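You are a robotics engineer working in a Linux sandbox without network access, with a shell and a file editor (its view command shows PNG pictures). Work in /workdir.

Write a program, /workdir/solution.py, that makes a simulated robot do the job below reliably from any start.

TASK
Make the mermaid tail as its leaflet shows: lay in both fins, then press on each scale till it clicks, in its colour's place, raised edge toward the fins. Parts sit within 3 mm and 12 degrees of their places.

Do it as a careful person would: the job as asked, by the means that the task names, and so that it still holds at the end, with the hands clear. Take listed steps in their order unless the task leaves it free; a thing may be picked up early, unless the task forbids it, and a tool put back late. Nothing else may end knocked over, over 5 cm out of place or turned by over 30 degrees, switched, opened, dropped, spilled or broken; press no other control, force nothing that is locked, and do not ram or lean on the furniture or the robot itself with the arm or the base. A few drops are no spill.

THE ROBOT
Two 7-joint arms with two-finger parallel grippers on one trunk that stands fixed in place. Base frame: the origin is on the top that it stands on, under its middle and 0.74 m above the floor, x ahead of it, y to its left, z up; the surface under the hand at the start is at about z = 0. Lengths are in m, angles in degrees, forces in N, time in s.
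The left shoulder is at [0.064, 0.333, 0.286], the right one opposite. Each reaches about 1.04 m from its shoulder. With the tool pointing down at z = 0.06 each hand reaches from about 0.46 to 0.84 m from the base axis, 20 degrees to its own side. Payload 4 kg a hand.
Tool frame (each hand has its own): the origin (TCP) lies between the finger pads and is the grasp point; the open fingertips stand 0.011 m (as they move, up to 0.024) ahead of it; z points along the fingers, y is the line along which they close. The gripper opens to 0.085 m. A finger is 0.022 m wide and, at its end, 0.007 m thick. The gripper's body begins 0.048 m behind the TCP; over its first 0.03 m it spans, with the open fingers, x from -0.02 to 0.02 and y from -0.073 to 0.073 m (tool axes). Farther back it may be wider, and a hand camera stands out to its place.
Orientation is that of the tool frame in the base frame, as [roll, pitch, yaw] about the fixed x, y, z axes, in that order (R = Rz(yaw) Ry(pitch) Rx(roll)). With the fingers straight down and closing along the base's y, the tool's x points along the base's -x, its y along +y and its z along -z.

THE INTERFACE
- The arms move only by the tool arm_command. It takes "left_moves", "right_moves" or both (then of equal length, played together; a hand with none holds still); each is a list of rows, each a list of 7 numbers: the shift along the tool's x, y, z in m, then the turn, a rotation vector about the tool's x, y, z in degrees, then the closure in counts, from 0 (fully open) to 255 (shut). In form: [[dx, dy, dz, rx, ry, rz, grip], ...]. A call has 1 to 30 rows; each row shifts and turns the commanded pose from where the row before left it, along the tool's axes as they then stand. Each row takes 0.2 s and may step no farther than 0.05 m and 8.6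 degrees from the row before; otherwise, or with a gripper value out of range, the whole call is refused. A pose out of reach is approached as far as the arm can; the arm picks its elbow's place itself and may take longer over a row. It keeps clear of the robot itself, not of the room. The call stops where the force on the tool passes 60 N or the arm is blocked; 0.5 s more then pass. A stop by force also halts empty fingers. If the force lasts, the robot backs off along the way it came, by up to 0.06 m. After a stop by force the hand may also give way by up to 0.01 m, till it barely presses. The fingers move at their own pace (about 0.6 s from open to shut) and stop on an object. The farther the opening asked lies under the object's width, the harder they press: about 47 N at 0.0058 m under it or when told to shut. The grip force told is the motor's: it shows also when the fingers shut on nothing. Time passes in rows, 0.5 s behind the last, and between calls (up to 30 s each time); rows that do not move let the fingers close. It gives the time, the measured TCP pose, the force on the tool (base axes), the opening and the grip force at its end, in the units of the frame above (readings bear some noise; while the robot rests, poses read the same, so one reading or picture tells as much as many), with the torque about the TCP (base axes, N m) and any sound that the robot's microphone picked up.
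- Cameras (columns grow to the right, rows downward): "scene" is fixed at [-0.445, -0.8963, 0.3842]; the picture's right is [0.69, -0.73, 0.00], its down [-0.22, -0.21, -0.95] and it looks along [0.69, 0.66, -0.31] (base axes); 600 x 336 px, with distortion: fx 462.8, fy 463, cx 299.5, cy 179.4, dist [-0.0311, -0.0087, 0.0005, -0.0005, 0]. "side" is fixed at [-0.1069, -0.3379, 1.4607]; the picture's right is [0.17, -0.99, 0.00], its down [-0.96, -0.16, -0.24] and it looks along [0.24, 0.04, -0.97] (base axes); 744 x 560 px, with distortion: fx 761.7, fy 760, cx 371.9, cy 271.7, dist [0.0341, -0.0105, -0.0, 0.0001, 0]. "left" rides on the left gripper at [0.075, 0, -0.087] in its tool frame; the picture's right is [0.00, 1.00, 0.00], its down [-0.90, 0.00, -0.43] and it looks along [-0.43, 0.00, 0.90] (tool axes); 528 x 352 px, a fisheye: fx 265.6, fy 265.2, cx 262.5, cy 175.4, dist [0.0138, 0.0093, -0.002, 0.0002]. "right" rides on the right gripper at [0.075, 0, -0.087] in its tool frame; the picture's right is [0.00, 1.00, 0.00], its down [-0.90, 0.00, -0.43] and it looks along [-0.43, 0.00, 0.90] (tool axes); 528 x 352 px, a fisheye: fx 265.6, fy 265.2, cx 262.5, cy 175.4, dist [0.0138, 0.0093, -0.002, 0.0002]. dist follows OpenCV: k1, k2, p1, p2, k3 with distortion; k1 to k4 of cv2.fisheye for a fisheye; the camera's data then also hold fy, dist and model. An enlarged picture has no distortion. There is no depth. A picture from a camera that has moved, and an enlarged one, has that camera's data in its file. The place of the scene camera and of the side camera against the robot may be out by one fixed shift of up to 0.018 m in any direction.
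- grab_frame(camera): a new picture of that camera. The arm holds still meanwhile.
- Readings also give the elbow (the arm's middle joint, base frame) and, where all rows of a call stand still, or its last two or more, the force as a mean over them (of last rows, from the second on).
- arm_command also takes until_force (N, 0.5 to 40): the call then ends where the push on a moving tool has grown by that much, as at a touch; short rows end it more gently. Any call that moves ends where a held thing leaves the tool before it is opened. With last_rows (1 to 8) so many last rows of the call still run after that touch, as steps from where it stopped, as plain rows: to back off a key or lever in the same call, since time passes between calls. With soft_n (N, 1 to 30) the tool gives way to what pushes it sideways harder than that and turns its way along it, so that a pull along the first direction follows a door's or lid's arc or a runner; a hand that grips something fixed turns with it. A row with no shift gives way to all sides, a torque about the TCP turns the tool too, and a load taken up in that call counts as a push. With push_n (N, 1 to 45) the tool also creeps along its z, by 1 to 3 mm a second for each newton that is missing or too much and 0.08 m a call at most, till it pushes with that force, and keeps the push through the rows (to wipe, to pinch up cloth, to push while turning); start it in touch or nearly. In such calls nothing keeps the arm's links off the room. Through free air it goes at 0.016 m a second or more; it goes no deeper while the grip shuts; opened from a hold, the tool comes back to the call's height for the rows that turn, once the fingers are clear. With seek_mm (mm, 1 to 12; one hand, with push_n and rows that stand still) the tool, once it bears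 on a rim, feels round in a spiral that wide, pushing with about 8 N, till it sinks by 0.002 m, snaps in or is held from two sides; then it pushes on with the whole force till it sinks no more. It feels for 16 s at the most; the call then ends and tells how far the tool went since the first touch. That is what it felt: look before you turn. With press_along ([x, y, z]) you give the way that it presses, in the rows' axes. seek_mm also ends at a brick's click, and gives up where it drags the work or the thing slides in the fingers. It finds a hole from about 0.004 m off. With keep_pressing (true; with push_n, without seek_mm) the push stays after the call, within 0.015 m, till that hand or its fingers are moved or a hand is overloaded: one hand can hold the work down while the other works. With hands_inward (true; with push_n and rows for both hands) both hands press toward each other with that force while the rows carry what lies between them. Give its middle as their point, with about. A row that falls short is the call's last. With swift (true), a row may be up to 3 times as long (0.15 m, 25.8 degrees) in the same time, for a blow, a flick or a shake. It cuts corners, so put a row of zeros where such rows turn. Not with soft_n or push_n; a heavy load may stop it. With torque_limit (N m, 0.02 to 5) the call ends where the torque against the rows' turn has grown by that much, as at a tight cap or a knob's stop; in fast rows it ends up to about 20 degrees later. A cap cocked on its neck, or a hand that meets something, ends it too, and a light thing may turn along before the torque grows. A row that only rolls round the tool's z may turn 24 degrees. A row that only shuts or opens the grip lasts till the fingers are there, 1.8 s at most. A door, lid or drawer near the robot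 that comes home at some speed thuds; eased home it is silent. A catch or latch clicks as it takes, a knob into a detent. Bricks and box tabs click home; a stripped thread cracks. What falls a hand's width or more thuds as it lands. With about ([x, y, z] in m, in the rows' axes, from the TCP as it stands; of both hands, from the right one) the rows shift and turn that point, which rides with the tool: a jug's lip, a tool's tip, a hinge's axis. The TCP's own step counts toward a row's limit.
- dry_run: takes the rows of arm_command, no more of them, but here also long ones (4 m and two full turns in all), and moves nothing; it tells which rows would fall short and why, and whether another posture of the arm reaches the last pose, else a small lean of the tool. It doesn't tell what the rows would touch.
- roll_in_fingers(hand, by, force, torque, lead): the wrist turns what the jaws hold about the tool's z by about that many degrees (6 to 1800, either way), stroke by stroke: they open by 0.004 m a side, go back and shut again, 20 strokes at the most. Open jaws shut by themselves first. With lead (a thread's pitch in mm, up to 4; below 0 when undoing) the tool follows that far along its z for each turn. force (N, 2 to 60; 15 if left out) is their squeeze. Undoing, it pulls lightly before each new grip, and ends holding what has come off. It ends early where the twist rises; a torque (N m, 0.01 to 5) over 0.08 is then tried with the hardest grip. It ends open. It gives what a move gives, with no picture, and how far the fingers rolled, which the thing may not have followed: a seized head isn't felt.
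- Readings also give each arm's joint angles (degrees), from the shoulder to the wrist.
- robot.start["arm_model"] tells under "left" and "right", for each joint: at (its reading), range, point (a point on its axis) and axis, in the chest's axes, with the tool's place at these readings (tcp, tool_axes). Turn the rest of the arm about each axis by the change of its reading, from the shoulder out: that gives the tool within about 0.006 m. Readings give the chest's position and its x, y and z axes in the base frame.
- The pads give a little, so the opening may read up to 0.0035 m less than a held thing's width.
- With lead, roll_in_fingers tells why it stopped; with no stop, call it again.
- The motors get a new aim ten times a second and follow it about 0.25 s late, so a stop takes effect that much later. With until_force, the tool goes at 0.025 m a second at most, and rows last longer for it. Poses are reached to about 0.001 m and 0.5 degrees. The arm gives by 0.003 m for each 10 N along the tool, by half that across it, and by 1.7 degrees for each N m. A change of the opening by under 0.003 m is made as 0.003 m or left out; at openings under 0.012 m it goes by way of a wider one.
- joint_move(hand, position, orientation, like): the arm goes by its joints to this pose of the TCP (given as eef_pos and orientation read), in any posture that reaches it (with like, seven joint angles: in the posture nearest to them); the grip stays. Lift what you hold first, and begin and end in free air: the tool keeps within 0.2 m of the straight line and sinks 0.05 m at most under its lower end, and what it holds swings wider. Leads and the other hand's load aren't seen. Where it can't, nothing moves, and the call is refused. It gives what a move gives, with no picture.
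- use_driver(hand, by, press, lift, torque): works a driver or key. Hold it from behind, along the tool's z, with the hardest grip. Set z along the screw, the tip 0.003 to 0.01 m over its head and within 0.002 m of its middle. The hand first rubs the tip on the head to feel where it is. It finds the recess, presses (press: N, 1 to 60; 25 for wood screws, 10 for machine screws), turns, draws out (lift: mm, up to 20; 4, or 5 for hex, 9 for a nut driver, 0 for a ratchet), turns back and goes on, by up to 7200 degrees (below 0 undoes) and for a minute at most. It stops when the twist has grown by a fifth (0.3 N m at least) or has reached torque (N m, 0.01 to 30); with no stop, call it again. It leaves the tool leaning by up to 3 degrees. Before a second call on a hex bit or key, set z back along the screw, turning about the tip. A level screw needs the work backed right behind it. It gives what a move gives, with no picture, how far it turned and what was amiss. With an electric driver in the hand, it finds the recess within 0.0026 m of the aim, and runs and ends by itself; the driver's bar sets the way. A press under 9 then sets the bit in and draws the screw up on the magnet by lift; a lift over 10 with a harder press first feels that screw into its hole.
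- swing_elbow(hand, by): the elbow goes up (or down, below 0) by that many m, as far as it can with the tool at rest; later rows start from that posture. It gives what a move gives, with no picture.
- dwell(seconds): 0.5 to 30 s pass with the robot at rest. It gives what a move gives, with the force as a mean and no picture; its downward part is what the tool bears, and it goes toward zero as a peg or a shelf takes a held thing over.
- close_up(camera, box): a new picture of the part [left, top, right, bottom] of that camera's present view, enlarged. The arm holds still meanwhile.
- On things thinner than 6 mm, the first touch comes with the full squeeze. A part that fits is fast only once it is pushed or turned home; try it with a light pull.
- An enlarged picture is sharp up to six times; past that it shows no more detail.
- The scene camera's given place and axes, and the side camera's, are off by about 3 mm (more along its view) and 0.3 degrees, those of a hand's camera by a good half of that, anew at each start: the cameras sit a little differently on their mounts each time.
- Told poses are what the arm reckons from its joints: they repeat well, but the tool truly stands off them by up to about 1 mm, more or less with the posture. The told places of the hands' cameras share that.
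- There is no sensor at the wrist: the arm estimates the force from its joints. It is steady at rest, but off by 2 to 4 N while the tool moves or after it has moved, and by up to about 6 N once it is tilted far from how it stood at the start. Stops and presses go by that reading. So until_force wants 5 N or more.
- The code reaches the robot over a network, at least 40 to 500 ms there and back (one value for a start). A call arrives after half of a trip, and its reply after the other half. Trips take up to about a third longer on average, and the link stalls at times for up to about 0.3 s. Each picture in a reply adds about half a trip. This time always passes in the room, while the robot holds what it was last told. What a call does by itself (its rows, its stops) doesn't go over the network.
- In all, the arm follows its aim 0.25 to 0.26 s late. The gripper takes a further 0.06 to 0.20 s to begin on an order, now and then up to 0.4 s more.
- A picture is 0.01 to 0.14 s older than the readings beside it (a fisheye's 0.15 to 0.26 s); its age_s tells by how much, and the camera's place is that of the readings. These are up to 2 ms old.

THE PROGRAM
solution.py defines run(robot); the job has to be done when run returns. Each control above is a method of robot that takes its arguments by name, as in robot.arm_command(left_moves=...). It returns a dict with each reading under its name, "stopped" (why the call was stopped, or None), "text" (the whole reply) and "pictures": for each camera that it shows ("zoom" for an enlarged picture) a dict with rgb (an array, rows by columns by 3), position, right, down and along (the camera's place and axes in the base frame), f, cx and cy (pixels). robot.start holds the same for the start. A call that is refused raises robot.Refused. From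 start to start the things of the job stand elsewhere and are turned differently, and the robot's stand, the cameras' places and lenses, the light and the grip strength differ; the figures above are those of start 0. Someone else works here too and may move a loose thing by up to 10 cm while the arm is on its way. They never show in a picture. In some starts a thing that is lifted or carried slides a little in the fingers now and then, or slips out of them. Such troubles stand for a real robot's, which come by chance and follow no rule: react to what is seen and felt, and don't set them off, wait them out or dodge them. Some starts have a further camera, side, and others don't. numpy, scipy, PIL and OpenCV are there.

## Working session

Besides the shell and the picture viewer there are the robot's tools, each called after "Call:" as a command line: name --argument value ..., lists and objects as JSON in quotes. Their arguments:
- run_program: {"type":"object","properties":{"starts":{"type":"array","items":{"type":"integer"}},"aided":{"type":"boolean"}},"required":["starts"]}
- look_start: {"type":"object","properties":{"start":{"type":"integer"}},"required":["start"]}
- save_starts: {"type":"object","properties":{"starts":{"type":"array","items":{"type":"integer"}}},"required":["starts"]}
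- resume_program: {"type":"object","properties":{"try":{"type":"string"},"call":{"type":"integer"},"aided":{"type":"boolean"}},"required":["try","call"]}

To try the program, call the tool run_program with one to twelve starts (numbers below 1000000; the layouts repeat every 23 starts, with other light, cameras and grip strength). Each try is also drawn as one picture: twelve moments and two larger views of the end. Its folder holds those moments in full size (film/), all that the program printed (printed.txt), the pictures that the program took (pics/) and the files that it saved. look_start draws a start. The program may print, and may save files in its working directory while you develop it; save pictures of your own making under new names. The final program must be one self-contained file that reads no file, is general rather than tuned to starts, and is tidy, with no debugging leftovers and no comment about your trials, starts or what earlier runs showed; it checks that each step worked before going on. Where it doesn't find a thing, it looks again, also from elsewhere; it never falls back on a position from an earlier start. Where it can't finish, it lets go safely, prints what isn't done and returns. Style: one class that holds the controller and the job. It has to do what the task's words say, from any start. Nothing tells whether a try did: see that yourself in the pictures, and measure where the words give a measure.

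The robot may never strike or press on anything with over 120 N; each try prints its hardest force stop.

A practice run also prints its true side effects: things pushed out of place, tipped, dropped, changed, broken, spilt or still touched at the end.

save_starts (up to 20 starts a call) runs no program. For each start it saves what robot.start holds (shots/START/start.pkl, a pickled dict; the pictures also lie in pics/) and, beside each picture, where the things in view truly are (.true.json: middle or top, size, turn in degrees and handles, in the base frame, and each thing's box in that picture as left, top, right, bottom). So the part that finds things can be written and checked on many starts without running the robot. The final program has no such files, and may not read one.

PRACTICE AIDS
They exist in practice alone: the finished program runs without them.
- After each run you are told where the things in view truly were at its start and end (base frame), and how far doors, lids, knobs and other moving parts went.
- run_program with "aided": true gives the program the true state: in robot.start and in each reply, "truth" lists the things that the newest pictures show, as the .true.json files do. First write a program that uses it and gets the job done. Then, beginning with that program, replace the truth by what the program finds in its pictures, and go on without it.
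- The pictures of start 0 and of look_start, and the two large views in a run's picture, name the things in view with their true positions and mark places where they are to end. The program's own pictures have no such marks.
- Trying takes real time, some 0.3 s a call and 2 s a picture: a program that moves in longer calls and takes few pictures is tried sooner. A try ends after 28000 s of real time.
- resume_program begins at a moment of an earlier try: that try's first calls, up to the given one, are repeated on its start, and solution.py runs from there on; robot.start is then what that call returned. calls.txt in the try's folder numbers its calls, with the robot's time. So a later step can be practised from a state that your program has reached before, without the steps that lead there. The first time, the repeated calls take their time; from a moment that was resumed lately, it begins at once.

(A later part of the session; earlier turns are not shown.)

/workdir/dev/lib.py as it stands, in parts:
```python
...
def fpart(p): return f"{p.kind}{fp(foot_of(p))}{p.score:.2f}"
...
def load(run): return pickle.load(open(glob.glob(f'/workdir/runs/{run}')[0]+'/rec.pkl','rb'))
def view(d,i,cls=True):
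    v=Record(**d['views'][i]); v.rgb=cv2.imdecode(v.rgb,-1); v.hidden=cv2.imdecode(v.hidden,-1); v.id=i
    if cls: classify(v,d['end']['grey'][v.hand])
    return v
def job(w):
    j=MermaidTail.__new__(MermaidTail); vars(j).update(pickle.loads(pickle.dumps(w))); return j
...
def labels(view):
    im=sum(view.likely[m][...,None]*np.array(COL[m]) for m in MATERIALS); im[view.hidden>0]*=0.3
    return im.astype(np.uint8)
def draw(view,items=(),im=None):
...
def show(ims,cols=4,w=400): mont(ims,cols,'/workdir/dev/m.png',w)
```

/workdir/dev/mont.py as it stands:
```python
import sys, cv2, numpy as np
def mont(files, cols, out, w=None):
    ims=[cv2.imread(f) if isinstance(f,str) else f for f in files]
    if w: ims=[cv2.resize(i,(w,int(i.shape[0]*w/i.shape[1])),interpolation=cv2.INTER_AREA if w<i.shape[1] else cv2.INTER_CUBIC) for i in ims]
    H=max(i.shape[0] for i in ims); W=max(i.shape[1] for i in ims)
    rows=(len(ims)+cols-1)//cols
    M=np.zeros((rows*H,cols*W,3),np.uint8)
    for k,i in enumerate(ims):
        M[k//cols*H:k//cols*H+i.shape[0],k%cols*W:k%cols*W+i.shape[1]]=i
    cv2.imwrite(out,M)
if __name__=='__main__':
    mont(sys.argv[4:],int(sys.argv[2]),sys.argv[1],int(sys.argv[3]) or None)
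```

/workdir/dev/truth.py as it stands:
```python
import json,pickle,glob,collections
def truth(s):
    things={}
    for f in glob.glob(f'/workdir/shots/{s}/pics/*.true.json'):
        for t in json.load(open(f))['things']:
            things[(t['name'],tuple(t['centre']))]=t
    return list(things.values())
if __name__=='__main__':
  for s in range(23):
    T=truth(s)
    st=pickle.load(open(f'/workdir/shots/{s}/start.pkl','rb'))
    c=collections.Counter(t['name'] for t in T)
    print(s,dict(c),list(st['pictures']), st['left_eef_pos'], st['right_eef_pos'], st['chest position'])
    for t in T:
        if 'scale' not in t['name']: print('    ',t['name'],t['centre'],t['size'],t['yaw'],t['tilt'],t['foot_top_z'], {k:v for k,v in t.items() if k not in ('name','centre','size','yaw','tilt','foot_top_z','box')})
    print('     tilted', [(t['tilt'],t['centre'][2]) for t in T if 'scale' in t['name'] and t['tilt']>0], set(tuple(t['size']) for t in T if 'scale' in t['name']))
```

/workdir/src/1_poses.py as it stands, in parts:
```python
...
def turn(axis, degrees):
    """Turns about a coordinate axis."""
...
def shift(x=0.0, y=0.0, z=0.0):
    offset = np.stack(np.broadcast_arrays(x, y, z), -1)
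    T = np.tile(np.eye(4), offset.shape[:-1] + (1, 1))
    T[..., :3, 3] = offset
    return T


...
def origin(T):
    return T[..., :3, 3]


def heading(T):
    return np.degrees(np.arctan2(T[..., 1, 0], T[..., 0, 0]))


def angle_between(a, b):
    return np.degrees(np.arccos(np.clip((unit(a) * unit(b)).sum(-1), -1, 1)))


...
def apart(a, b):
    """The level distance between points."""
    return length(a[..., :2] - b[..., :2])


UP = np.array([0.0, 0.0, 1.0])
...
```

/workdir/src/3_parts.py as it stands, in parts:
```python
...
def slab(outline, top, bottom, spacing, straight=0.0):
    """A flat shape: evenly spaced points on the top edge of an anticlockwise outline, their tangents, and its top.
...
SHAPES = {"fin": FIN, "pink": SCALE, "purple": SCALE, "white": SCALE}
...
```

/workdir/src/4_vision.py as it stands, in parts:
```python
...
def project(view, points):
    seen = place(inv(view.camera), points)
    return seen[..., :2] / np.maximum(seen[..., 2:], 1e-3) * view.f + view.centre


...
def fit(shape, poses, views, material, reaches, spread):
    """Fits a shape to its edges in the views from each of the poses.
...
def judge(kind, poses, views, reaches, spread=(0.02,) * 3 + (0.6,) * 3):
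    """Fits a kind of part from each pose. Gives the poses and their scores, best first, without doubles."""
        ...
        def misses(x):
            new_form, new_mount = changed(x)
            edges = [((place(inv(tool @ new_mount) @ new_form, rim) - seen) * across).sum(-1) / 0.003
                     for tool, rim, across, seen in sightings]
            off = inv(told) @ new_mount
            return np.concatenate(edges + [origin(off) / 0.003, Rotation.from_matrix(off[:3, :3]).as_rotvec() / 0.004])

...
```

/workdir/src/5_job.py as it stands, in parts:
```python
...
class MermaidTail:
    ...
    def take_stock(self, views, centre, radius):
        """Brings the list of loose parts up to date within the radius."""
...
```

```bash
cd /workdir && cut -c1-260 runs/015_start0/log.txt | head -120
```

```text
    7  odd posture [  1.8  -0.2  29.3 107.9 -17.9  82.5 121.5] [-27.4   0.6   0.  107.1 -18.2  82.6 121.3]
   35  fixtures [0, 1, 2, 3, 4, 5, 6, 7] [306.1 -205.2 -0.0 y-89.9 t0.0] leaflet [557.0 -188.3 0.0 y-3.0 t0.0] ['[306.6 113.8 -0.0 y-0.2 t0.0]', '[306.9 -524.7 -0.0 y-0.1 t0.0]']
   69  calibrated [305.0 -204.9 -0.0 y-90.1 t0.0] ['[ 1.2  1.7 -0.9] [ 0.  -0.  -0.1]', '[ 0.4  0.7 -6.6] [-0.1 -0.1  0.1]'] views to 16
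   75  stock 0 [16, 17] [404.   0.  16.] 0.3s pink[403.1 -1.7 0.0 y105.9 t0.0]0.91 missing 18
   82  stock 1 [18, 19] [528. 112.  16.] 0.4s fin[533.6 116.2 0.0 y21.0 t0.0]0.89 missing 17
   88  stock 2 [20, 21] [380. 244.  16.] 0.2s white[381.5 238.7 3.4 y128.3 t38.9]0.94 missing 16
   94  stock 3 [22, 23] [248. 164.  16.] 0.4s purple[161.6 144.7 0.0 y171.5 t0.0]0.99 pink[246.5 166.1 12.0 y-89.0 t0.0]0.96 missing 14
  100  stock 4 [24, 25] [132.  52.  16.] 0.3s pink[132.4 52.9 0.0 y-167.8 t0.0]0.96 missing 13
  110  stock 5 [26, 27] [ 212. -696.   16.] 0.3s pink[206.7 -693.2 0.0 y171.0 t0.0]0.90 missing 12
  116  stock 6 [28, 29] [ 144. -600.   16.] 0.2s white[191.1 -535.7 1.4 y3.9 t4.9]0.94 white[141.0 -603.0 0.0 y99.6 t0.0]0.83 missing 10
  122  stock 7 [30, 31] [ 276. -568.   16.] 0.3s pink[273.7 -567.2 12.0 y159.2 t0.0]0.88 missing 9
  129  stock 8 [32, 33] [ 356. -684.   16.] 0.4s pink[354.0 -685.3 0.0 y60.0 t0.0]0.83 missing 8
  135  stock 9 [34, 35] [ 440. -608.   16.] 0.2s purple[440.0 -608.1 0.0 y58.3 t0.0]0.99 missing 7
  141  stock 10 [36, 37] [ 396. -476.   16.] 0.2s white[480.3 -460.5 0.0 y-55.5 t0.0]1.00 purple[393.0 -475.2 12.0 y132.2 t0.0]0.97 missing 5
  148  stock 11 [38, 39] [ 460. -264.   16.] 0.5s purple[460.4 -208.5 0.6 y140.8 t13.2]0.99 fin[470.6 -252.5 0.0 y57.1 t0.0]0.88 missing 3
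  156  stock 12 [40, 41] [ 140. -408.   16.] 0.2s purple[133.4 -409.7 0.0 y-59.3 t0.0]0.94 missing 2
  162  stock 13 [42, 43] [ 164. -112.   16.] 0.3s pink[161.4 -112.7 0.0 y-73.2 t0.0]0.92 missing 1
  168  stock 14 [44, 45] [492. -60.  16.] 0.2s white[492.1 -58.1 0.0 y-100.4 t0.0]0.93 missing 0
  169  == plan 0 call 142 fin 1 right fin[533.6 116.2 0.0 y21.0 t0.0]0.89 cost 92 direct True closing 90 lean 0 slant 0 0.3s
  181  stock 15 [46, 47] [533.6 116.2   0. ] 0.5s fin[533.3 116.8 0.0 y21.0 t0.0]0.80 missing 0
  193  stock 16 [48, 49] [533.6 116.2   0. ] 0.5s fin[561.6 159.4 0.0 y20.4 t0.0]0.82 missing 0
  193  pick FAILED 0.0572
  194  == plan 1 call 161 fin 1 right fin[561.6 159.4 0.0 y20.4 t0.0]0.82 cost 102 direct True closing 90 lean 0 slant 0 0.3s
  204  stock 17 [50, 51] [561.6 159.4   0. ] 0.6s fin[561.8 159.8 0.0 y20.5 t0.0]0.92 missing 0
  210  pick True 0.0468
  219  form 52 True [305.7 -205.0 -0.0 y-90.0 t0.0]
  221  hold 53 True [ 0.5  0.5 -0. ] [-2.7 -1.   0.7]
  227  lower 1.2 err [0.2 0.4] F [-0.6  0.2  6.4]
  235  stock 18 [54, 55] [ 355.7 -310.1   14. ] 1.4s fin[356.0 -310.5 12.4 y-48.3 t6.6]0.69 missing 0
  235  lies [ 0.5 -0.  -1.6] [ 6.3 -2.  -0.1]
  236  == plan 2 call 187 fin 1 right purple[460.4 -208.5 0.6 y140.8 t13.2]0.99 cost 432 direct False closing 90 lean 0 slant 4 1.0s
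  248  stock 19 [56, 57] [ 459.7 -207.    11.6] 0.7s purple[460.7 -207.9 2.6 y140.3 t13.9]0.96 fin[470.9 -250.8 2.5 y57.6 t1.1]0.98 missing 0
  255  pick True 0.0432
  265  hold 58 True [ 0.5  0.4 -1.6] [-1.1  2.3  0.5]
  270  lower 0.4 err [0.  0.4] F [-1.4  0.   6.9]
  277  stock 20 [59, 60] [ 480.  -359.    11.1] 0.2s purple[479.5 -360.0 0.0 y-90.1 t0.0]0.90 missing 0
  277  lies [ 0.  -0.5  0. ] [ 0.  -0.  -0.1]
  279  == plan 3 call 211 fin 1 right fin[470.9 -250.8 2.5 y57.6 t1.1]0.98 cost 404 direct False closing 90 lean 0 slant 1 1.7s
  292  stock 21 [61, 62] [ 470.9 -250.8    2.5] 0.5s fin[471.1 -251.1 0.0 y57.7 t0.0]0.86 missing 0
  298  pick True 0.0468
  304  hold 63 True [ 0.2  0.5 -0.1] [ 0.9 -0.9 -0.1]
  310  lower 0.8 err [0.9 0. ] F [-0.1  0.5  3.2]
  317  stock 22 [64, 65] [ 460. -240.    0.] 0.4s fin[460.0 -240.0 0.0 y119.9 t0.0]0.95 missing 0
  317  lies [-0. -0.  0.] [ 0.   0.  -0.1]
  319  == plan 4 call 235 fin 1 right fin[460.0 -240.0 0.0 y119.9 t0.0]0.95 cost 408 direct False closing 90 lean 0 slant 0 1.5s
  327  stock 23 [66, 67] [ 460. -240.    0.] 0.6s fin[460.0 -240.0 0.0 y119.8 t0.0]0.82 missing 0
  333  pick True 0.0468
  341  hold 68 True [-0.   0.5 -0.1] [ 0.9 -1.5 -0.4]
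  347  lower 0.2 err [0.3 0.3] F [0.1 1.1 3.8]
  356  stock 24 [69, 70] [ 460. -240.    0.] 0.5s fin[460.6 -239.6 2.6 y-149.8 t2.3]0.89 missing 0
  356  lies [-0.7 -0.1  2.6] [2.3 0.1 0.2]
  359  == plan 5 call 258 fin 1 right fin[460.6 -239.6 2.6 y-149.8 t2.3]0.89 cost 416 direct False closing 90 lean 0 slant 2 2.3s
  367  stock 25 [71, 72] [ 460.6 -239.6    2.6] 0.5s fin[460.5 -239.2 2.4 y-149.9 t0.5]0.95 missing 0
  372  # 267 542.9 stopped in row 1 (right hand): the held thing left the tool; the commanded pose is now the measured one ['stopped in row 1 (right hand): the held thing left the tool; the commanded pose is now the measured one']
  380  stock 26 [73, 74] [ 460.6 -239.6    2.6] 0.5s fin[457.8 -234.9 0.0 y-147.9 t0.0]0.96 missing 0
  380  pick FAILED 0.0572
  381  == plan 6 call 275 fin 1 right fin[457.8 -234.9 0.0 y-147.9 t0.0]0.96 cost 525 direct False closing 90 lean 0 slant 0 1.7s
  393  stock 27 [75, 76] [ 457.8 -234.9    0. ] 0.6s fin[458.0 -234.9 2.3 y-147.9 t1.0]0.99 missing 0
  405  stock 28 [77, 78] [ 457.8 -234.9    0. ] 0.6s fin[456.1 -231.6 0.0 y-145.9 t0.0]0.94 missing 0
  405  pick FAILED 0.0572
  407  == plan 7 call 292 fin 1 right fin[456.1 -231.6 0.0 y-145.9 t0.0]0.94 cost 648 direct False closing 90 lean 0 slant 0 1.7s
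  417  stock 29 [79, 80] [ 456.1 -231.6    0. ] 0.5s fin[456.5 -231.7 0.0 y-145.9 t0.0]0.97 missing 0
  423  pick True 0.0468
  430  hold 81 True [0.3 0.6 0.2] [ 0.9 -0.8 -0.3]
  436  lower 0.3 err [ 0.2 -0. ] F [-1.3  1.   3.8]
  444  stock 30 [82, 83] [ 460. -240.    0.] 1.5s fin[459.9 -240.8 0.0 y-60.1 t0.0]0.72 missing 0
  444  lies [ 0.6 -0.4  0. ] [ 0.   0.  -0.1]
  446  == plan 8 call 315 fin 1 right fin[459.9 -240.8 0.0 y-60.1 t0.0]0.72 cost 521 direct False closing 90 lean 0 slant 0 1.8s
  455  stock 31 [84, 85] [ 459.9 -240.8    0. ] 1.6s fin[459.8 -240.6 0.0 y-60.0 t0.0]0.71 missing 0
  461  pick True 0.0468
  476  hold 86 True [0.3 0.5 0.2] [ 0.2 -0.5 -0.6]
  482  lower 0.4 err [0.5 0.3] F [-1.4  0.9  3.9]
  489  stock 32 [87, 88] [ 460. -240.    0.] 0.5s fin[460.4 -239.5 0.0 y60.1 t0.0]0.91 missing 0
  489  lies [ 0.6 -0.1  0. ] [0.  0.  0.1]
  491  == plan 9 call 338 fin 1 right fin[460.4 -239.5 0.0 y60.1 t0.0]0.91 cost 586 direct False closing 90 lean 0 slant 0 1.8s
  498  stock 33 [89, 90] [ 460.4 -239.5    0. ] 0.5s fin[460.5 -239.6 0.0 y60.0 t0.0]0.89 missing 0
  504  pick True 0.0468
  515  hold 91 True [ 0.5  0.3 -0.2] [-0.4 -1.2 -0.7]
  521  lower 0.1 err [ 0.2 -0.1] F [-0.9 -0.3  2.9]
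  529  stock 34 [92, 93] [ 460. -240.    0.] 0.5s fin[460.2 -240.1 2.3 y-149.8 t2.1]0.94 missing 0
  529  lies [-0.1  0.1  2.3] [2.1 0.3 0.2]
  531  == plan 10 call 361 fin 1 right fin[460.2 -240.1 2.3 y-149.8 t2.1]0.94 cost 649 direct False closing 90 lean 0 slant 2 1.7s
  539  stock 35 [94, 95] [ 460.2 -240.1    2.3] 0.5s fin[460.2 -239.7 2.5 y-149.9 t0.8]0.94 missing 0
  553  stock 36 [96, 97] [ 460.2 -240.1    2.3] 0.5s fin[458.6 -236.9 0.0 y-147.5 t0.0]0.94 missing 0
  553  pick FAILED 0.0572
  554  == plan 11 call 378 fin 1 right fin[458.6 -236.9 0.0 y-147.5 t0.0]0.94 cost 768 direct False closing 90 lean 0 slant 0 1.7s
  567  stock 37 [98, 99] [ 458.6 -236.9    0. ] 0.6s fin[458.6 -236.9 2.3 y-147.4 t1.1]0.98 missing 0
  579  stock 38 [100, 101] [ 458.6 -236.9    0. ] 0.5s fin[457.9 -233.3 0.0 y-145.3 t0.0]0.97 missing 0
  579  pick FAILED 0.0572
  581  == plan 12 call 395 fin 1 right fin[457.9 -233.3 0.0 y-145.3 t0.0]0.97 cost 882 direct False closing 90 lean 0 slant 0 1.7s
  593  stock 39 [102, 103] [ 457.9 -233.3    0. ] 0.5s fin[458.1 -233.2 0.0 y-145.3 t0.0]0.97 missing 0
  598  pick True 0.0468
  606  hold 104 True [0.6 0.5 0.1] [ 0.8 -0.8 -0.7]
  612  lower 0.3 err [ 0.2 -0. ] F [-1.7  0.3  3.2]
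  620  stock 40 [105, 106] [ 460. -240.    0.] 1.3s fin[459.9 -240.5 0.0 y-59.9 t0.0]0.74 missing 0
  620  lies [ 0.4 -0.3  0. ] [0.  0.  0.1]
  622  == plan 13 call 418 fin 1 right fin[459.9 -240.5 0.0 y-59.9 t0.0]0.74 cost 599 direct False closing 90 lean 0 slant 0 1.8s
  629  stock 41 [107, 108] [ 459.9 -240.5    0. ] 1.6s fin[460.0 -240.8 0.0 y-59.9 t0.0]0.77 missing 0
  635  pick True 0.0468
  647  hold 109 True [-0.5  0.6 -0.1] [ 0.3 -0.8  0.2]
  653  lower 0.3 err [ 0.6 -0.5] F [-1.7  0.5  3.1]
  660  stock 42 [110, 111] [ 460. -240.    0.] 0.5s fin[460.5 -240.1 0.0 y90.0 t0.0]0.89 missing 0
  660  lies [-0.1 -0.5  0. ] [ 0.  0. -0.]
  662  == plan 14 call 441 fin 1 right fin[460.5 -240.1 0.0 y90.0 t0.0]0.89 cost 600 direct False closing 90 lean 0 slant 0 1.8s
  668  stock 43 [112, 113] [ 460.5 -240.1    0. ] 0.5s fin[460.5 -240.1 0.0 y89.8 t0.0]0.84 missing 0
  674  pick True 0.0468
  682  hold 114 True [-0.   0.5 -0.3] [-0.3 -0.3 -0.1]
  688  lower 0.2 err [0.3 0.1] F [-1.7  0.2  2.6]
  696  stock 44 [115, 116] [ 460. -240.    0.] 0.4s fin[460.8 -239.5 0.0 y-179.7 t0.0]0.97 missing 0
  696  lies [-0.8 -0.5  0. ] [0.  0.  0.3]
  697  == plan 15 call 464 fin 1 right fin[460.8 -239.5 0.0 y-179.7 t0.0]0.97 cost 737 direct False closing 90 lean 0 slant 0 1.4s
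  705  stock 45 [117, 118] [ 460.8 -239.5    0. ] 0.4s fin[460.7 -239.5 0.0 y-179.6 t0.0]0.97 missing 0
  711  pick True 0.0468
  716  hold 119 True [ 0.8  0.5 -0.1] [-0.1 -1.  -0. ]
  721  lower 0.3 err [ 0.5 -0.2] F [-1.2  0.6  1.8]
  730  stock 46 [120, 121] [ 460. -240.    0.] 0.4s fin[460.4 -240.0 0.0 y-150.1 t0.0]0.85 missing 0
  730  lies [-0.3  0.2  0. ] [ 0.   0.  -0.1]
  731  == plan 16 call 487 fin 1 right fin[460.4 -240.0 0.0 y-150.1 t0.0]0.85 cost 902 direct False closing 90 lean 0 slant 0 1.4s
  739  stock 47 [122, 123] [ 460.4 -240.     0. ] 0.4s fin[460.3 -240.0 2.4 y-150.0 t1.2]0.88 missing 0
  743  # 496 1044.7 stopped in row 1 (right hand): the held thing left the tool; the commanded pose is now the measured one ['stopped in row 1 (right hand): the held thing left the tool; the commanded pose is now the measured one']
```

View /workdir/runs/015_start0/film.png

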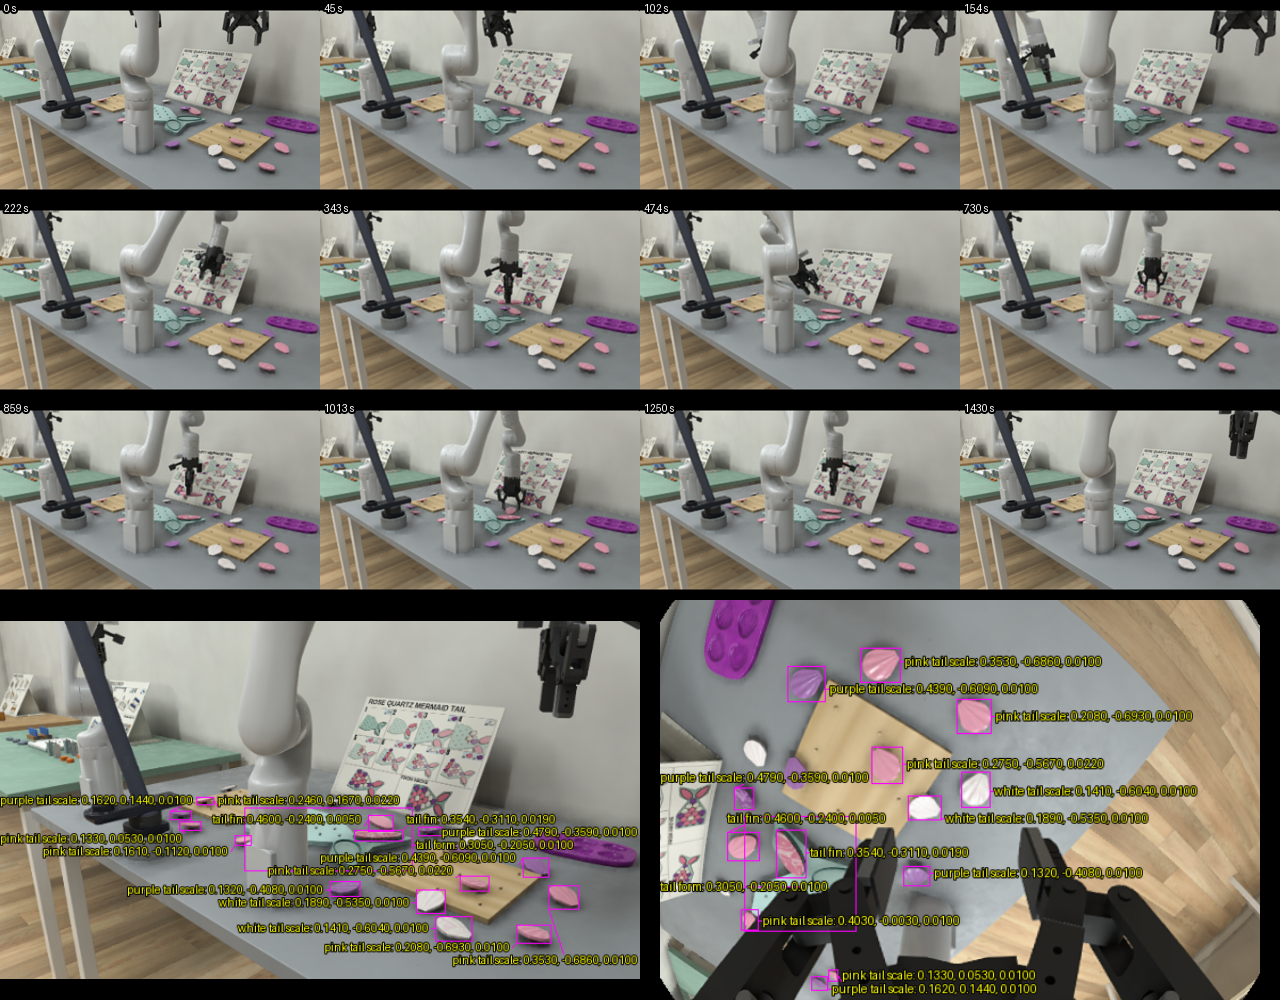

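```bash
cd /workdir && cat > dev/a1.py <<'E'
from lib import *
d=load('015_start0')
ims=[]
for s in (18,24,27,30):
    st=d['stock'][s]; vs=[view(d,i) for i in st['ids']]
    j=job(st['world']); j.take_stock(vs,st['centre'],st['radius'])
    ps=[p for p in j.loose if apart(origin(p.pose),st['centre'])<0.05]
    print([fpart(p) for p in ps])
    for v in vs:
        im=draw(v,ps); c=project(v,st['centre'][None])[0].astype(int); r=int(0.065*v.f/v.distance)
        ims.append(cv2.getRectSubPix(im,(2*r,2*r),tuple(map(float,c))))
print(vs[0].rgb.shape)
show(ims,4,480)
E
cd dev && python3 a1.py
```

```text
['fin[356.0 -310.5 12.4 y-48.3 t6.6]0.69']
['fin[460.6 -239.6 2.6 y-149.8 t2.3]0.89']
['fin[458.0 -234.9 2.3 y-147.9 t1.0]0.99']
['fin[459.9 -240.8 0.0 y-60.1 t0.0]0.72']
(528, 528, 3)
```

View /workdir/dev/m.png

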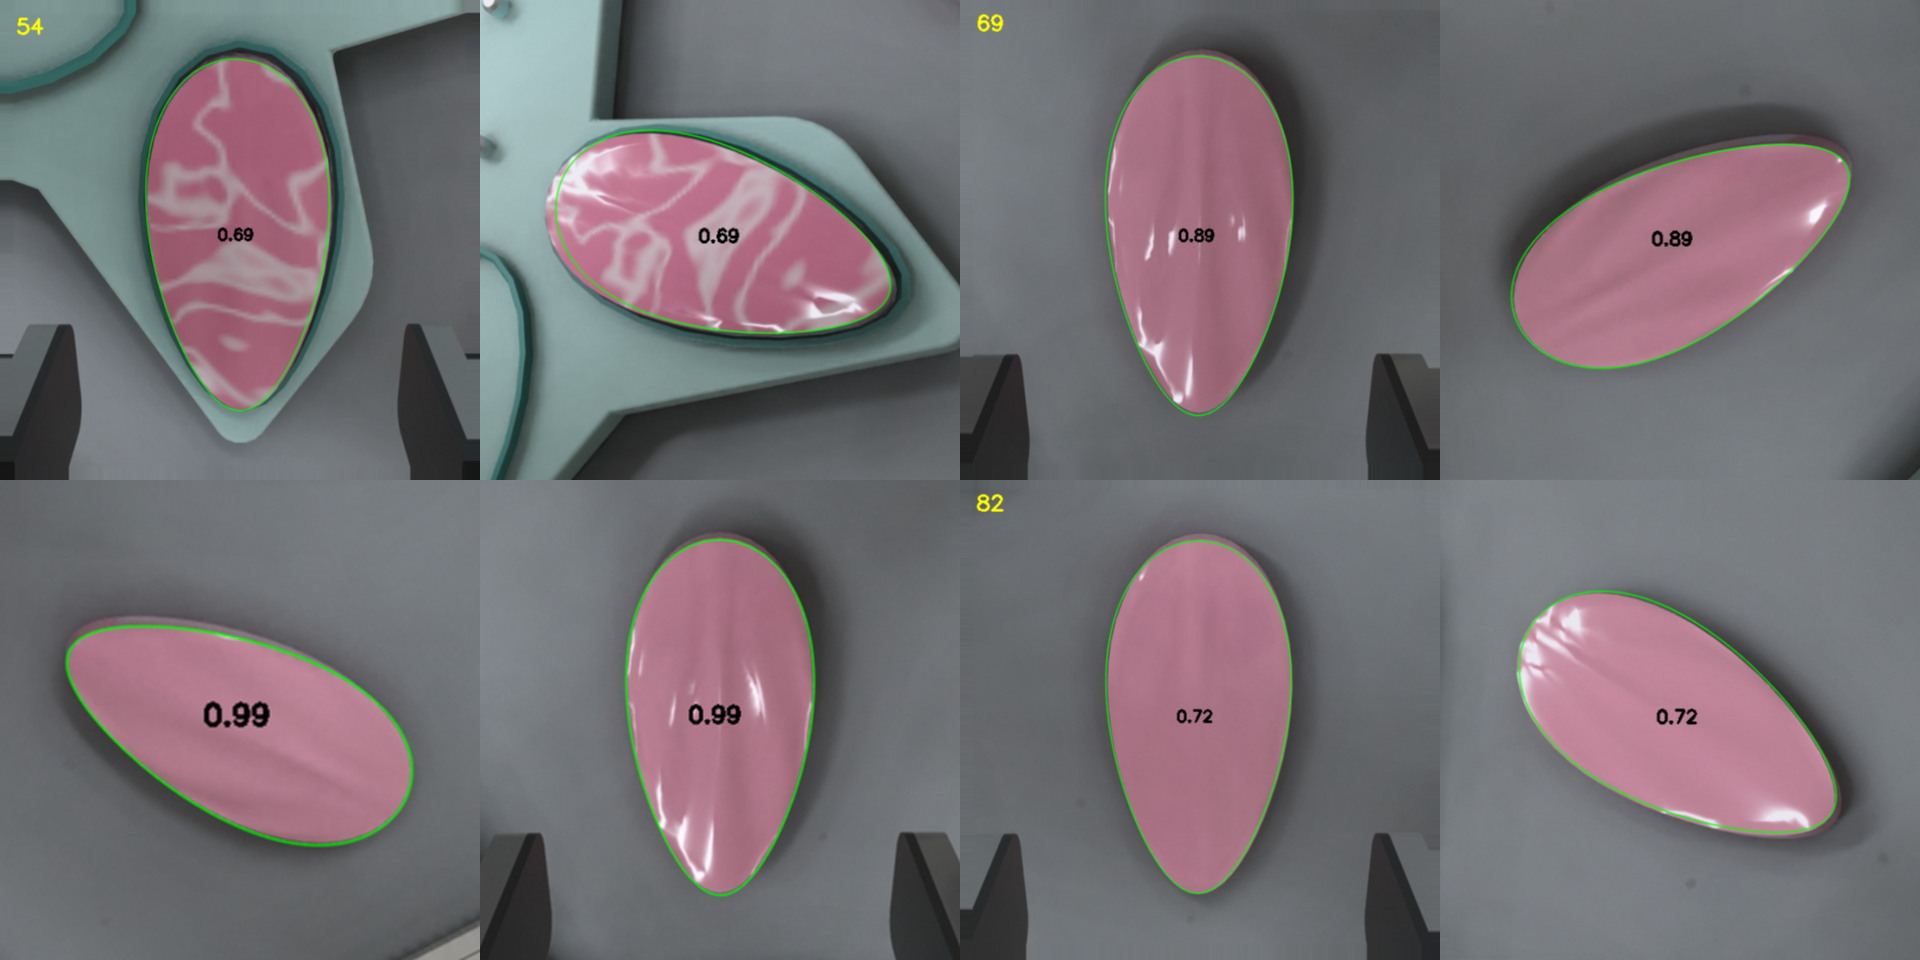

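```bash
cd /workdir/dev && python3 -c "
from truth import truth
t=truth(0)
print([x for x in (t if isinstance(t,list) else t.values())][:4])
"; cat > a2.py <<'E'
from lib import *
d=load('015_start0')
ims=[]
for i in (64,65,69,70,71,73,74,75,83,87,88,93):
    v=view(d,i,False); 
    c=project(v,np.array([[0.46,-0.24,0.005]]))[0]; r=int(0.058*v.f/v.distance)
    im=cv2.getRectSubPix(v.rgb[:,:,::-1].copy(),(2*r,2*r),tuple(map(float,c)))
    ims.append(np.clip((im/255.)**0.7*255*1.1,0,255).astype(np.uint8))
show(ims[:8],4,500)
E
python3 a2.py
```

```text
[{'name': 'tail form', 'centre': [0.305, -0.205, 0.01], 'size': [0.326, 0.202, 0.02], 'yaw': -90.0, 'tilt': 0, 'foot_top_z': [0.0, 0.02], 'box': [66, -1, 266, 133]}, {'name': 'tail fin', 'centre': [0.533, 0.116, 0.005], 'size': [0.1, 0.047, 0.011], 'yaw': 21.0, 'tilt': 0, 'foot_top_z': [0.0, 0.011], 'box': [333, 165, 360, 212]}, {'name': 'tail fin', 'centre': [0.47, -0.252, 0.005], 'size': [0.1, 0.047, 0.011], 'yaw': 57.0, 'tilt': 0, 'foot_top_z': [0.0, 0.011], 'box': [128, 140, 177, 175]}, {'name': 'purple tail scale', 'centre': [0.46, -0.207, 0.011], 'size': [0.049, 0.044, 0.019], 'yaw': 140.0, 'tilt': 14, 'foot_top_z': [-0.005, 0.028], 'box': [162, 141, 186, 168]}]
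```

View /workdir/dev/m.png

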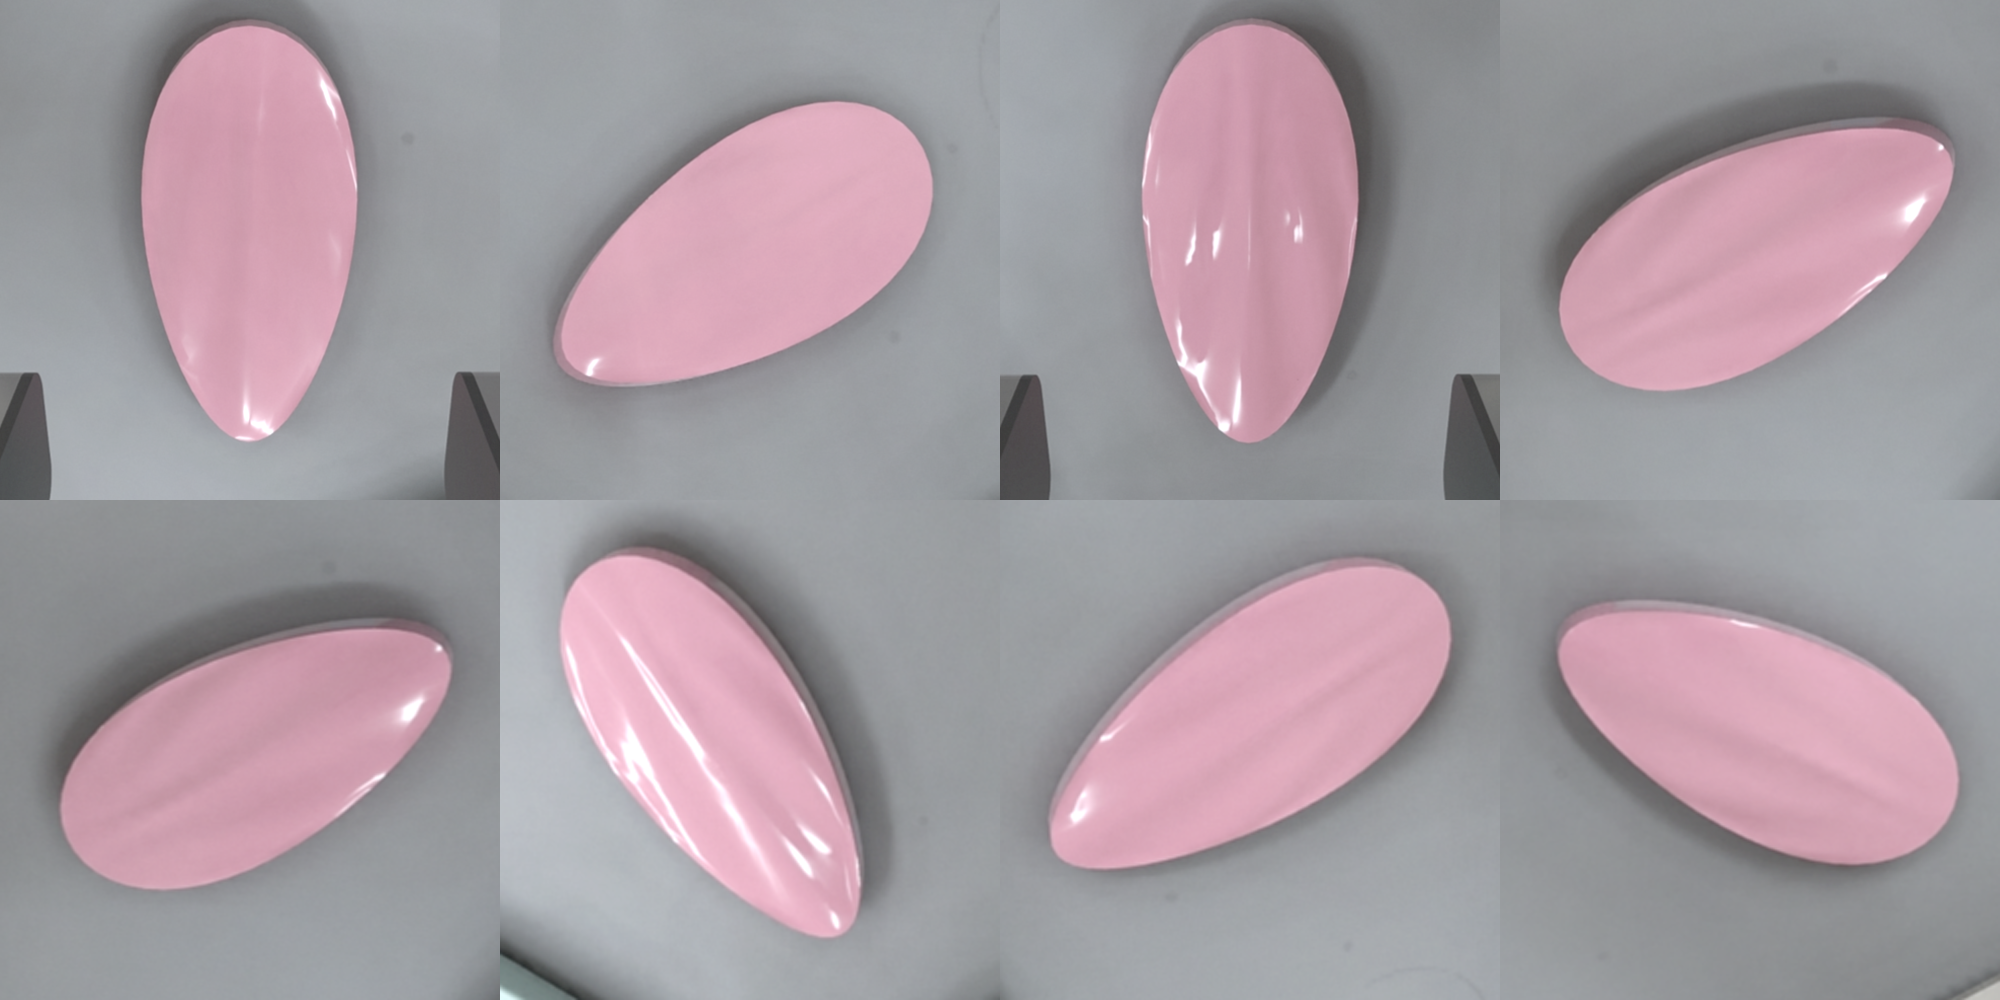

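```bash
cd /workdir/dev && cat > a3.py <<'E'
from lib import *
d=load('015_start0')
sets=[]
for s in list(range(21,46,2))+[1,15,17]:
    st=d['stock'][s]; vs=[view(d,i) for i in st['ids']]
    j=job(st['world']); j.take_stock(vs,st['centre'],st['radius'])
    p=[p for p in j.loose if p.kind=='fin' and apart(origin(p.pose),st['centre'])<0.05][0]
    sets.append((vs,shift(*origin(p.pose)[:2])@turn('z',heading(p.pose))))
arc = np.radians(np.arange(0, 360, 3))
def mk(top,bot,a=0.0497,b=0.023,e=0.24): return slab(np.c_[a * np.cos(arc), b * np.sin(arc) * (1 - e * np.cos(arc))], top, bot, 0.003)
def ev(sh):
    out=[]
    for vs,T in sets:
        r=fit(sh,T[None],vs,'pink',[0.003,0.002,0.0012],[0.003,0.003,1e-6,1e-6,1e-6,0.05])
        m=np.abs(r.misses[0]); s=np.nan_to_num(r.strength[0])
        out.append([np.mean(s/(1+(m/0.0003)**2)),np.median(m)*1e3])
    return np.mean(out,0)
for top in (7,8,9,10,11,12):
    print(top,[ '%.3f/%.2f'%tuple(ev(mk(top/1e3,(top-th)/1e3))) for th in (2,3,4,5,6,8)])
for a in (0.0487,0.0492,0.0497,0.0502):
    print(a,[ '%.3f/%.2f'%tuple(ev(mk(0.009,0.005,a,b))) for b in (0.0223,0.0226,0.023,0.0233)])
E
python3 a3.py
```

```text
7 ['0.102/0.27', '0.101/0.27', '0.101/0.26', '0.102/0.23', '0.104/0.23', '0.102/0.25']
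8 ['0.113/0.23', '0.111/0.23', '0.112/0.23', '0.112/0.23', '0.113/0.21', '0.113/0.22']
9 ['0.126/0.19', '0.124/0.19', '0.124/0.18', '0.123/0.19', '0.123/0.20', '0.125/0.19']
10 ['0.114/0.23', '0.112/0.23', '0.111/0.22', '0.109/0.23', '0.109/0.23', '0.112/0.22']
11 ['0.093/0.30', '0.092/0.30', '0.091/0.30', '0.089/0.33', '0.090/0.32', '0.091/0.31']
12 ['0.080/0.39', '0.079/0.39', '0.078/0.39', '0.077/0.41', '0.079/0.39', '0.079/0.39']
0.0487 ['0.092/0.33', '0.100/0.28', '0.101/0.27', '0.092/0.32']
0.0492 ['0.093/0.30', '0.111/0.21', '0.117/0.21', '0.104/0.25']
0.0497 ['0.096/0.27', '0.116/0.20', '0.124/0.18', '0.108/0.22']
0.0502 ['0.095/0.28', '0.116/0.22', '0.117/0.19', '0.097/0.28']
```

```bash
cd /workdir/dev && cat > a2.py <<'E'
from lib import *
d=load('015_start0')
ims=[]
for i in (54,55,52,53,46,47,58,59):
    v=view(d,i); ims.append(draw(v)); ims.append(labels(v))
show(ims,6,330)
E
python3 a2.py
```

```text
(no output)
```

View /workdir/dev/m.png

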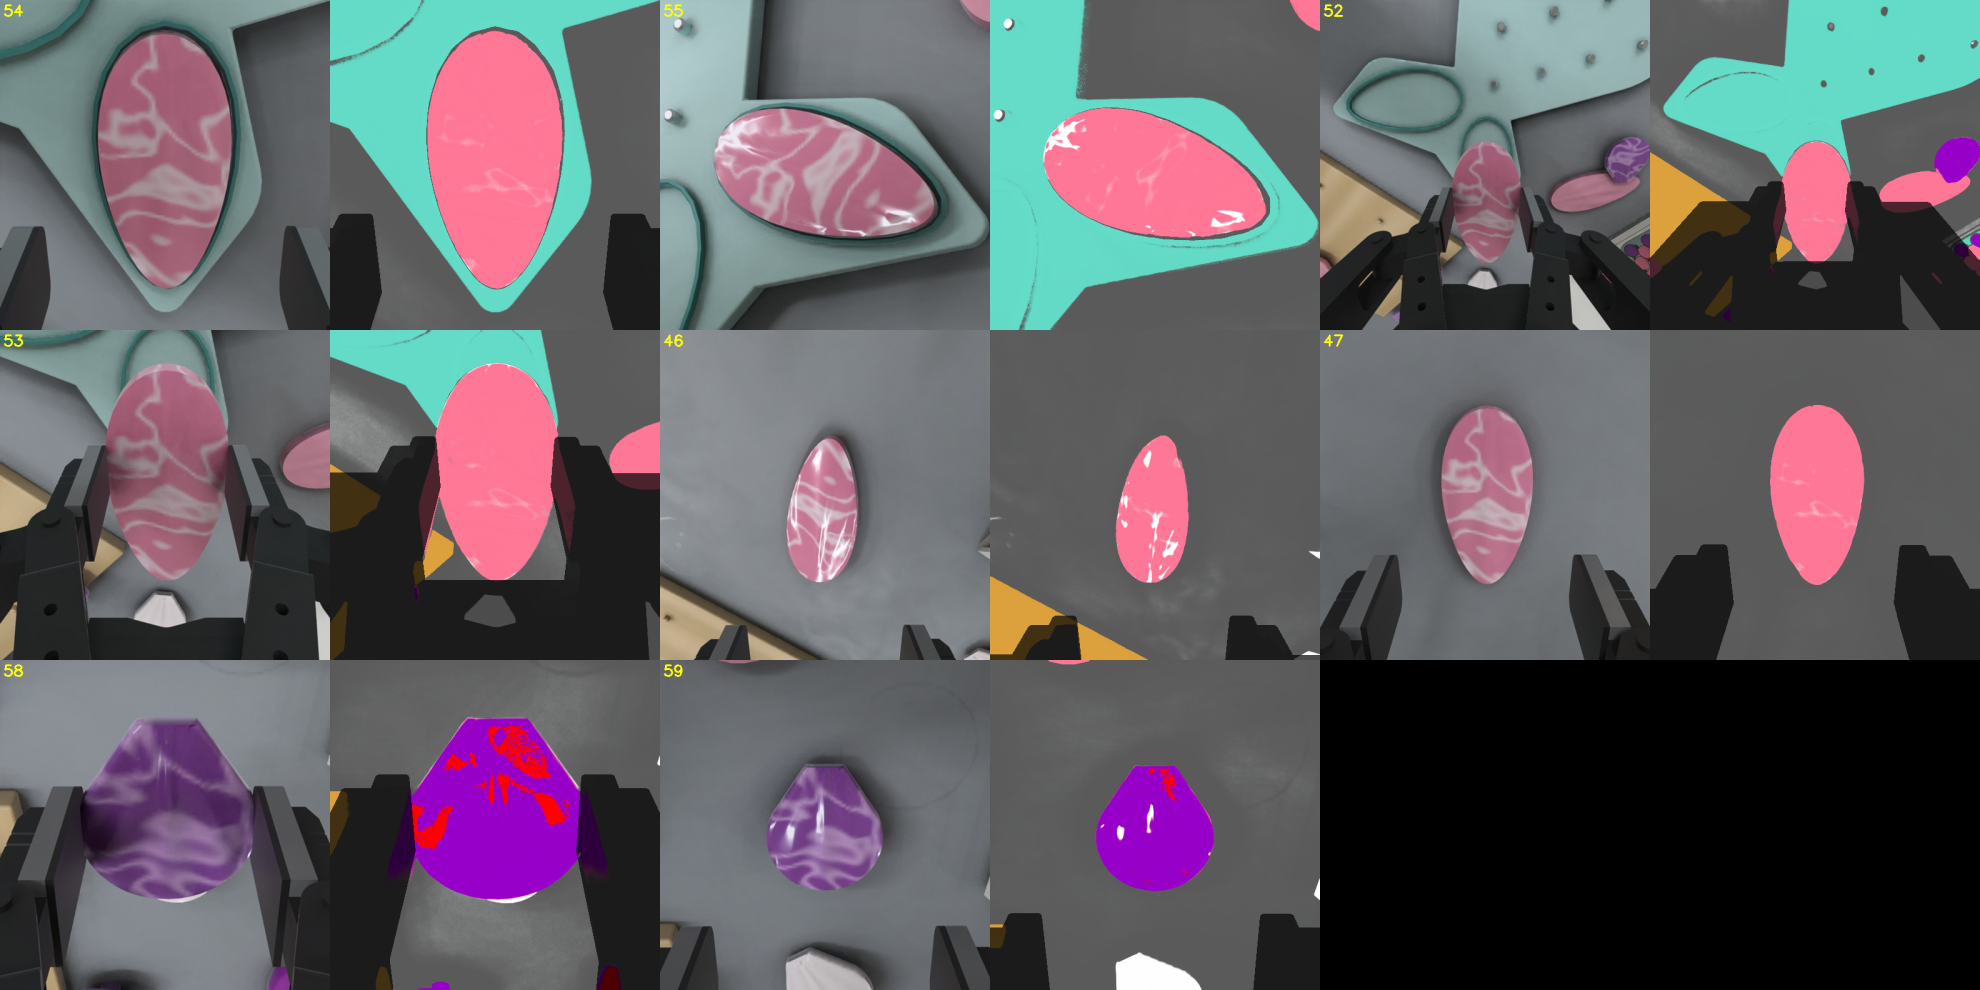

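```bash
cd /workdir/dev && cat > a3.py <<'E'
from lib import *
d=load('015_start0')
sets=[]
for s in [18]+list(range(21,46,2))+[1,15,17]:
    st=d['stock'][s]; vs=[view(d,i) for i in st['ids']]
    j=job(st['world']); j.take_stock(vs,st['centre'],st['radius'])
    p=[p for p in j.loose if p.kind=='fin' and apart(origin(p.pose),st['centre'])<0.05][0]
    sets.append((vs,shift(*origin(p.pose)[:2],0.014*(s==18))@turn('z',heading(p.pose))))
arc = np.radians(np.arange(0, 360, 3))
def mk(top,bot,a=0.0497,b=0.023,e=0.24): return slab(np.c_[a * np.cos(arc), b * np.sin(arc) * (1 - e * np.cos(arc))], top, bot, 0.003)
for top,bot in ((8,0),(9,0),(9,3),(9,5),(9,9)):
    SHAPES['fin']=mk(top/1e3,bot/1e3)
    out=[]
    for vs,T in sets:
        P,S=judge('fin',T[None],vs,[0.005,0.004,0.003,0.002,0.002,0.0015])
        Pf,Sf=judge('fin',T[None],vs,[0.003,0.002,0.002,0.0015],[0.003,0.003,1e-6,1e-6,1e-6,0.05])
        out.append([(P[0,2,3]-T[2,3])*1e3,angle_between(P[0,:3,2],UP),S[0],Sf[0]])
    print(top,bot); print(np.array(out).T)
E
python3 a3.py
```

```text
8 0
[[-0.03  1.13  0.26  1.58  1.43  1.37  0.72  0.54  1.74  1.46  1.01  0.61  0.61  1.12  0.67  0.73  1.02]
 [ 4.82  4.62  2.15  2.11  2.3   2.01  3.25  2.96  2.55  2.08  1.42  2.66  3.32  2.08  0.27  0.77  1.04]
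 [ 0.    0.    0.    0.    0.    0.    0.    0.    0.    0.    0.    0.    0.    0.    0.    0.    0.  ]
 [ 0.    0.    0.    0.    0.    0.    0.    0.    0.    0.    0.    0.    0.    0.    0.    0.    0.  ]]
9 0
[[-0.83  0.14 -0.7   0.64  0.59  0.51 -0.26 -0.42  0.77  0.62  0.19 -0.35 -0.34  0.24 -0.24  0.61  0.46]
 [ 1.59  4.74  2.43  2.69  3.67  3.34  2.86  3.31  3.01  3.52  2.99  3.13  3.76  3.36  0.63  8.16  3.8 ]
 [ 0.    0.    0.    0.    0.    0.    0.    0.    0.    0.    0.    0.    0.    0.    0.    0.    0.  ]
 [ 0.    0.    0.    0.    0.    0.    0.    0.    0.    0.    0.    0.    0.    0.    0.    0.    0.  ]]
9 3
[[-1.14  0.   -0.77  0.45  0.25  0.17 -0.29 -0.49  0.59  0.28 -0.15 -0.44 -0.44 -0.06 -0.47 -0.41 -0.29]
 [ 4.87  3.18  1.52  0.81  0.27  0.34  1.87  2.25  1.19  0.25  0.47  2.08  2.34  0.27  0.64  2.33  1.06]
 [ 0.    0.    0.    0.    0.    0.    0.    0.    0.    0.    0.    0.    0.    0.    0.    0.    0.  ]
 [ 0.    0.    0.    0.    0.    0.    0.    0.    0.    0.    0.    0.    0.    0.    0.    0.    0.  ]]
9 5
[[-1.23 -0.05 -0.74  0.59  0.38  0.34 -0.27 -0.45  0.72  0.42  0.02 -0.41 -0.39  0.09 -0.26 -0.21  0.54]
 [ 6.76  1.78  1.14  2.05  1.39  1.29  3.26  1.94  2.18  1.19  1.11  1.94  2.04  1.63  0.44  1.4   3.46]
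 [ 0.    0.    0.    0.    0.    0.    0.    0.    0.    0.    0.    0.    0.    0.    0.    0.    0.  ]
 [ 0.    0.    0.    0.    0.    0.    0.    0.    0.    0.    0.    0.    0.    0.    0.    0.    0.  ]]
9 9
[[-1.4  -0.13 -0.83  0.51  0.34  0.26 -0.39 -0.53  0.66  0.37 -0.07 -0.49 -0.47 -0.   -0.41 -0.42 -0.13]
 [ 6.42  0.73  0.53  1.15  0.53  0.46  1.99  0.9   1.4   0.52  0.14  1.58  0.77  0.58  0.2   3.47  0.37]
 [ 0.    0.    0.    0.    0.    0.    0.    0.    0.    0.    0.    0.    0.    0.    0.    0.    0.  ]
 [ 0.    0.    0.    0.    0.    0.    0.    0.    0.    0.    0.    0.    0.    0.    0.    0.    0.  ]]
```

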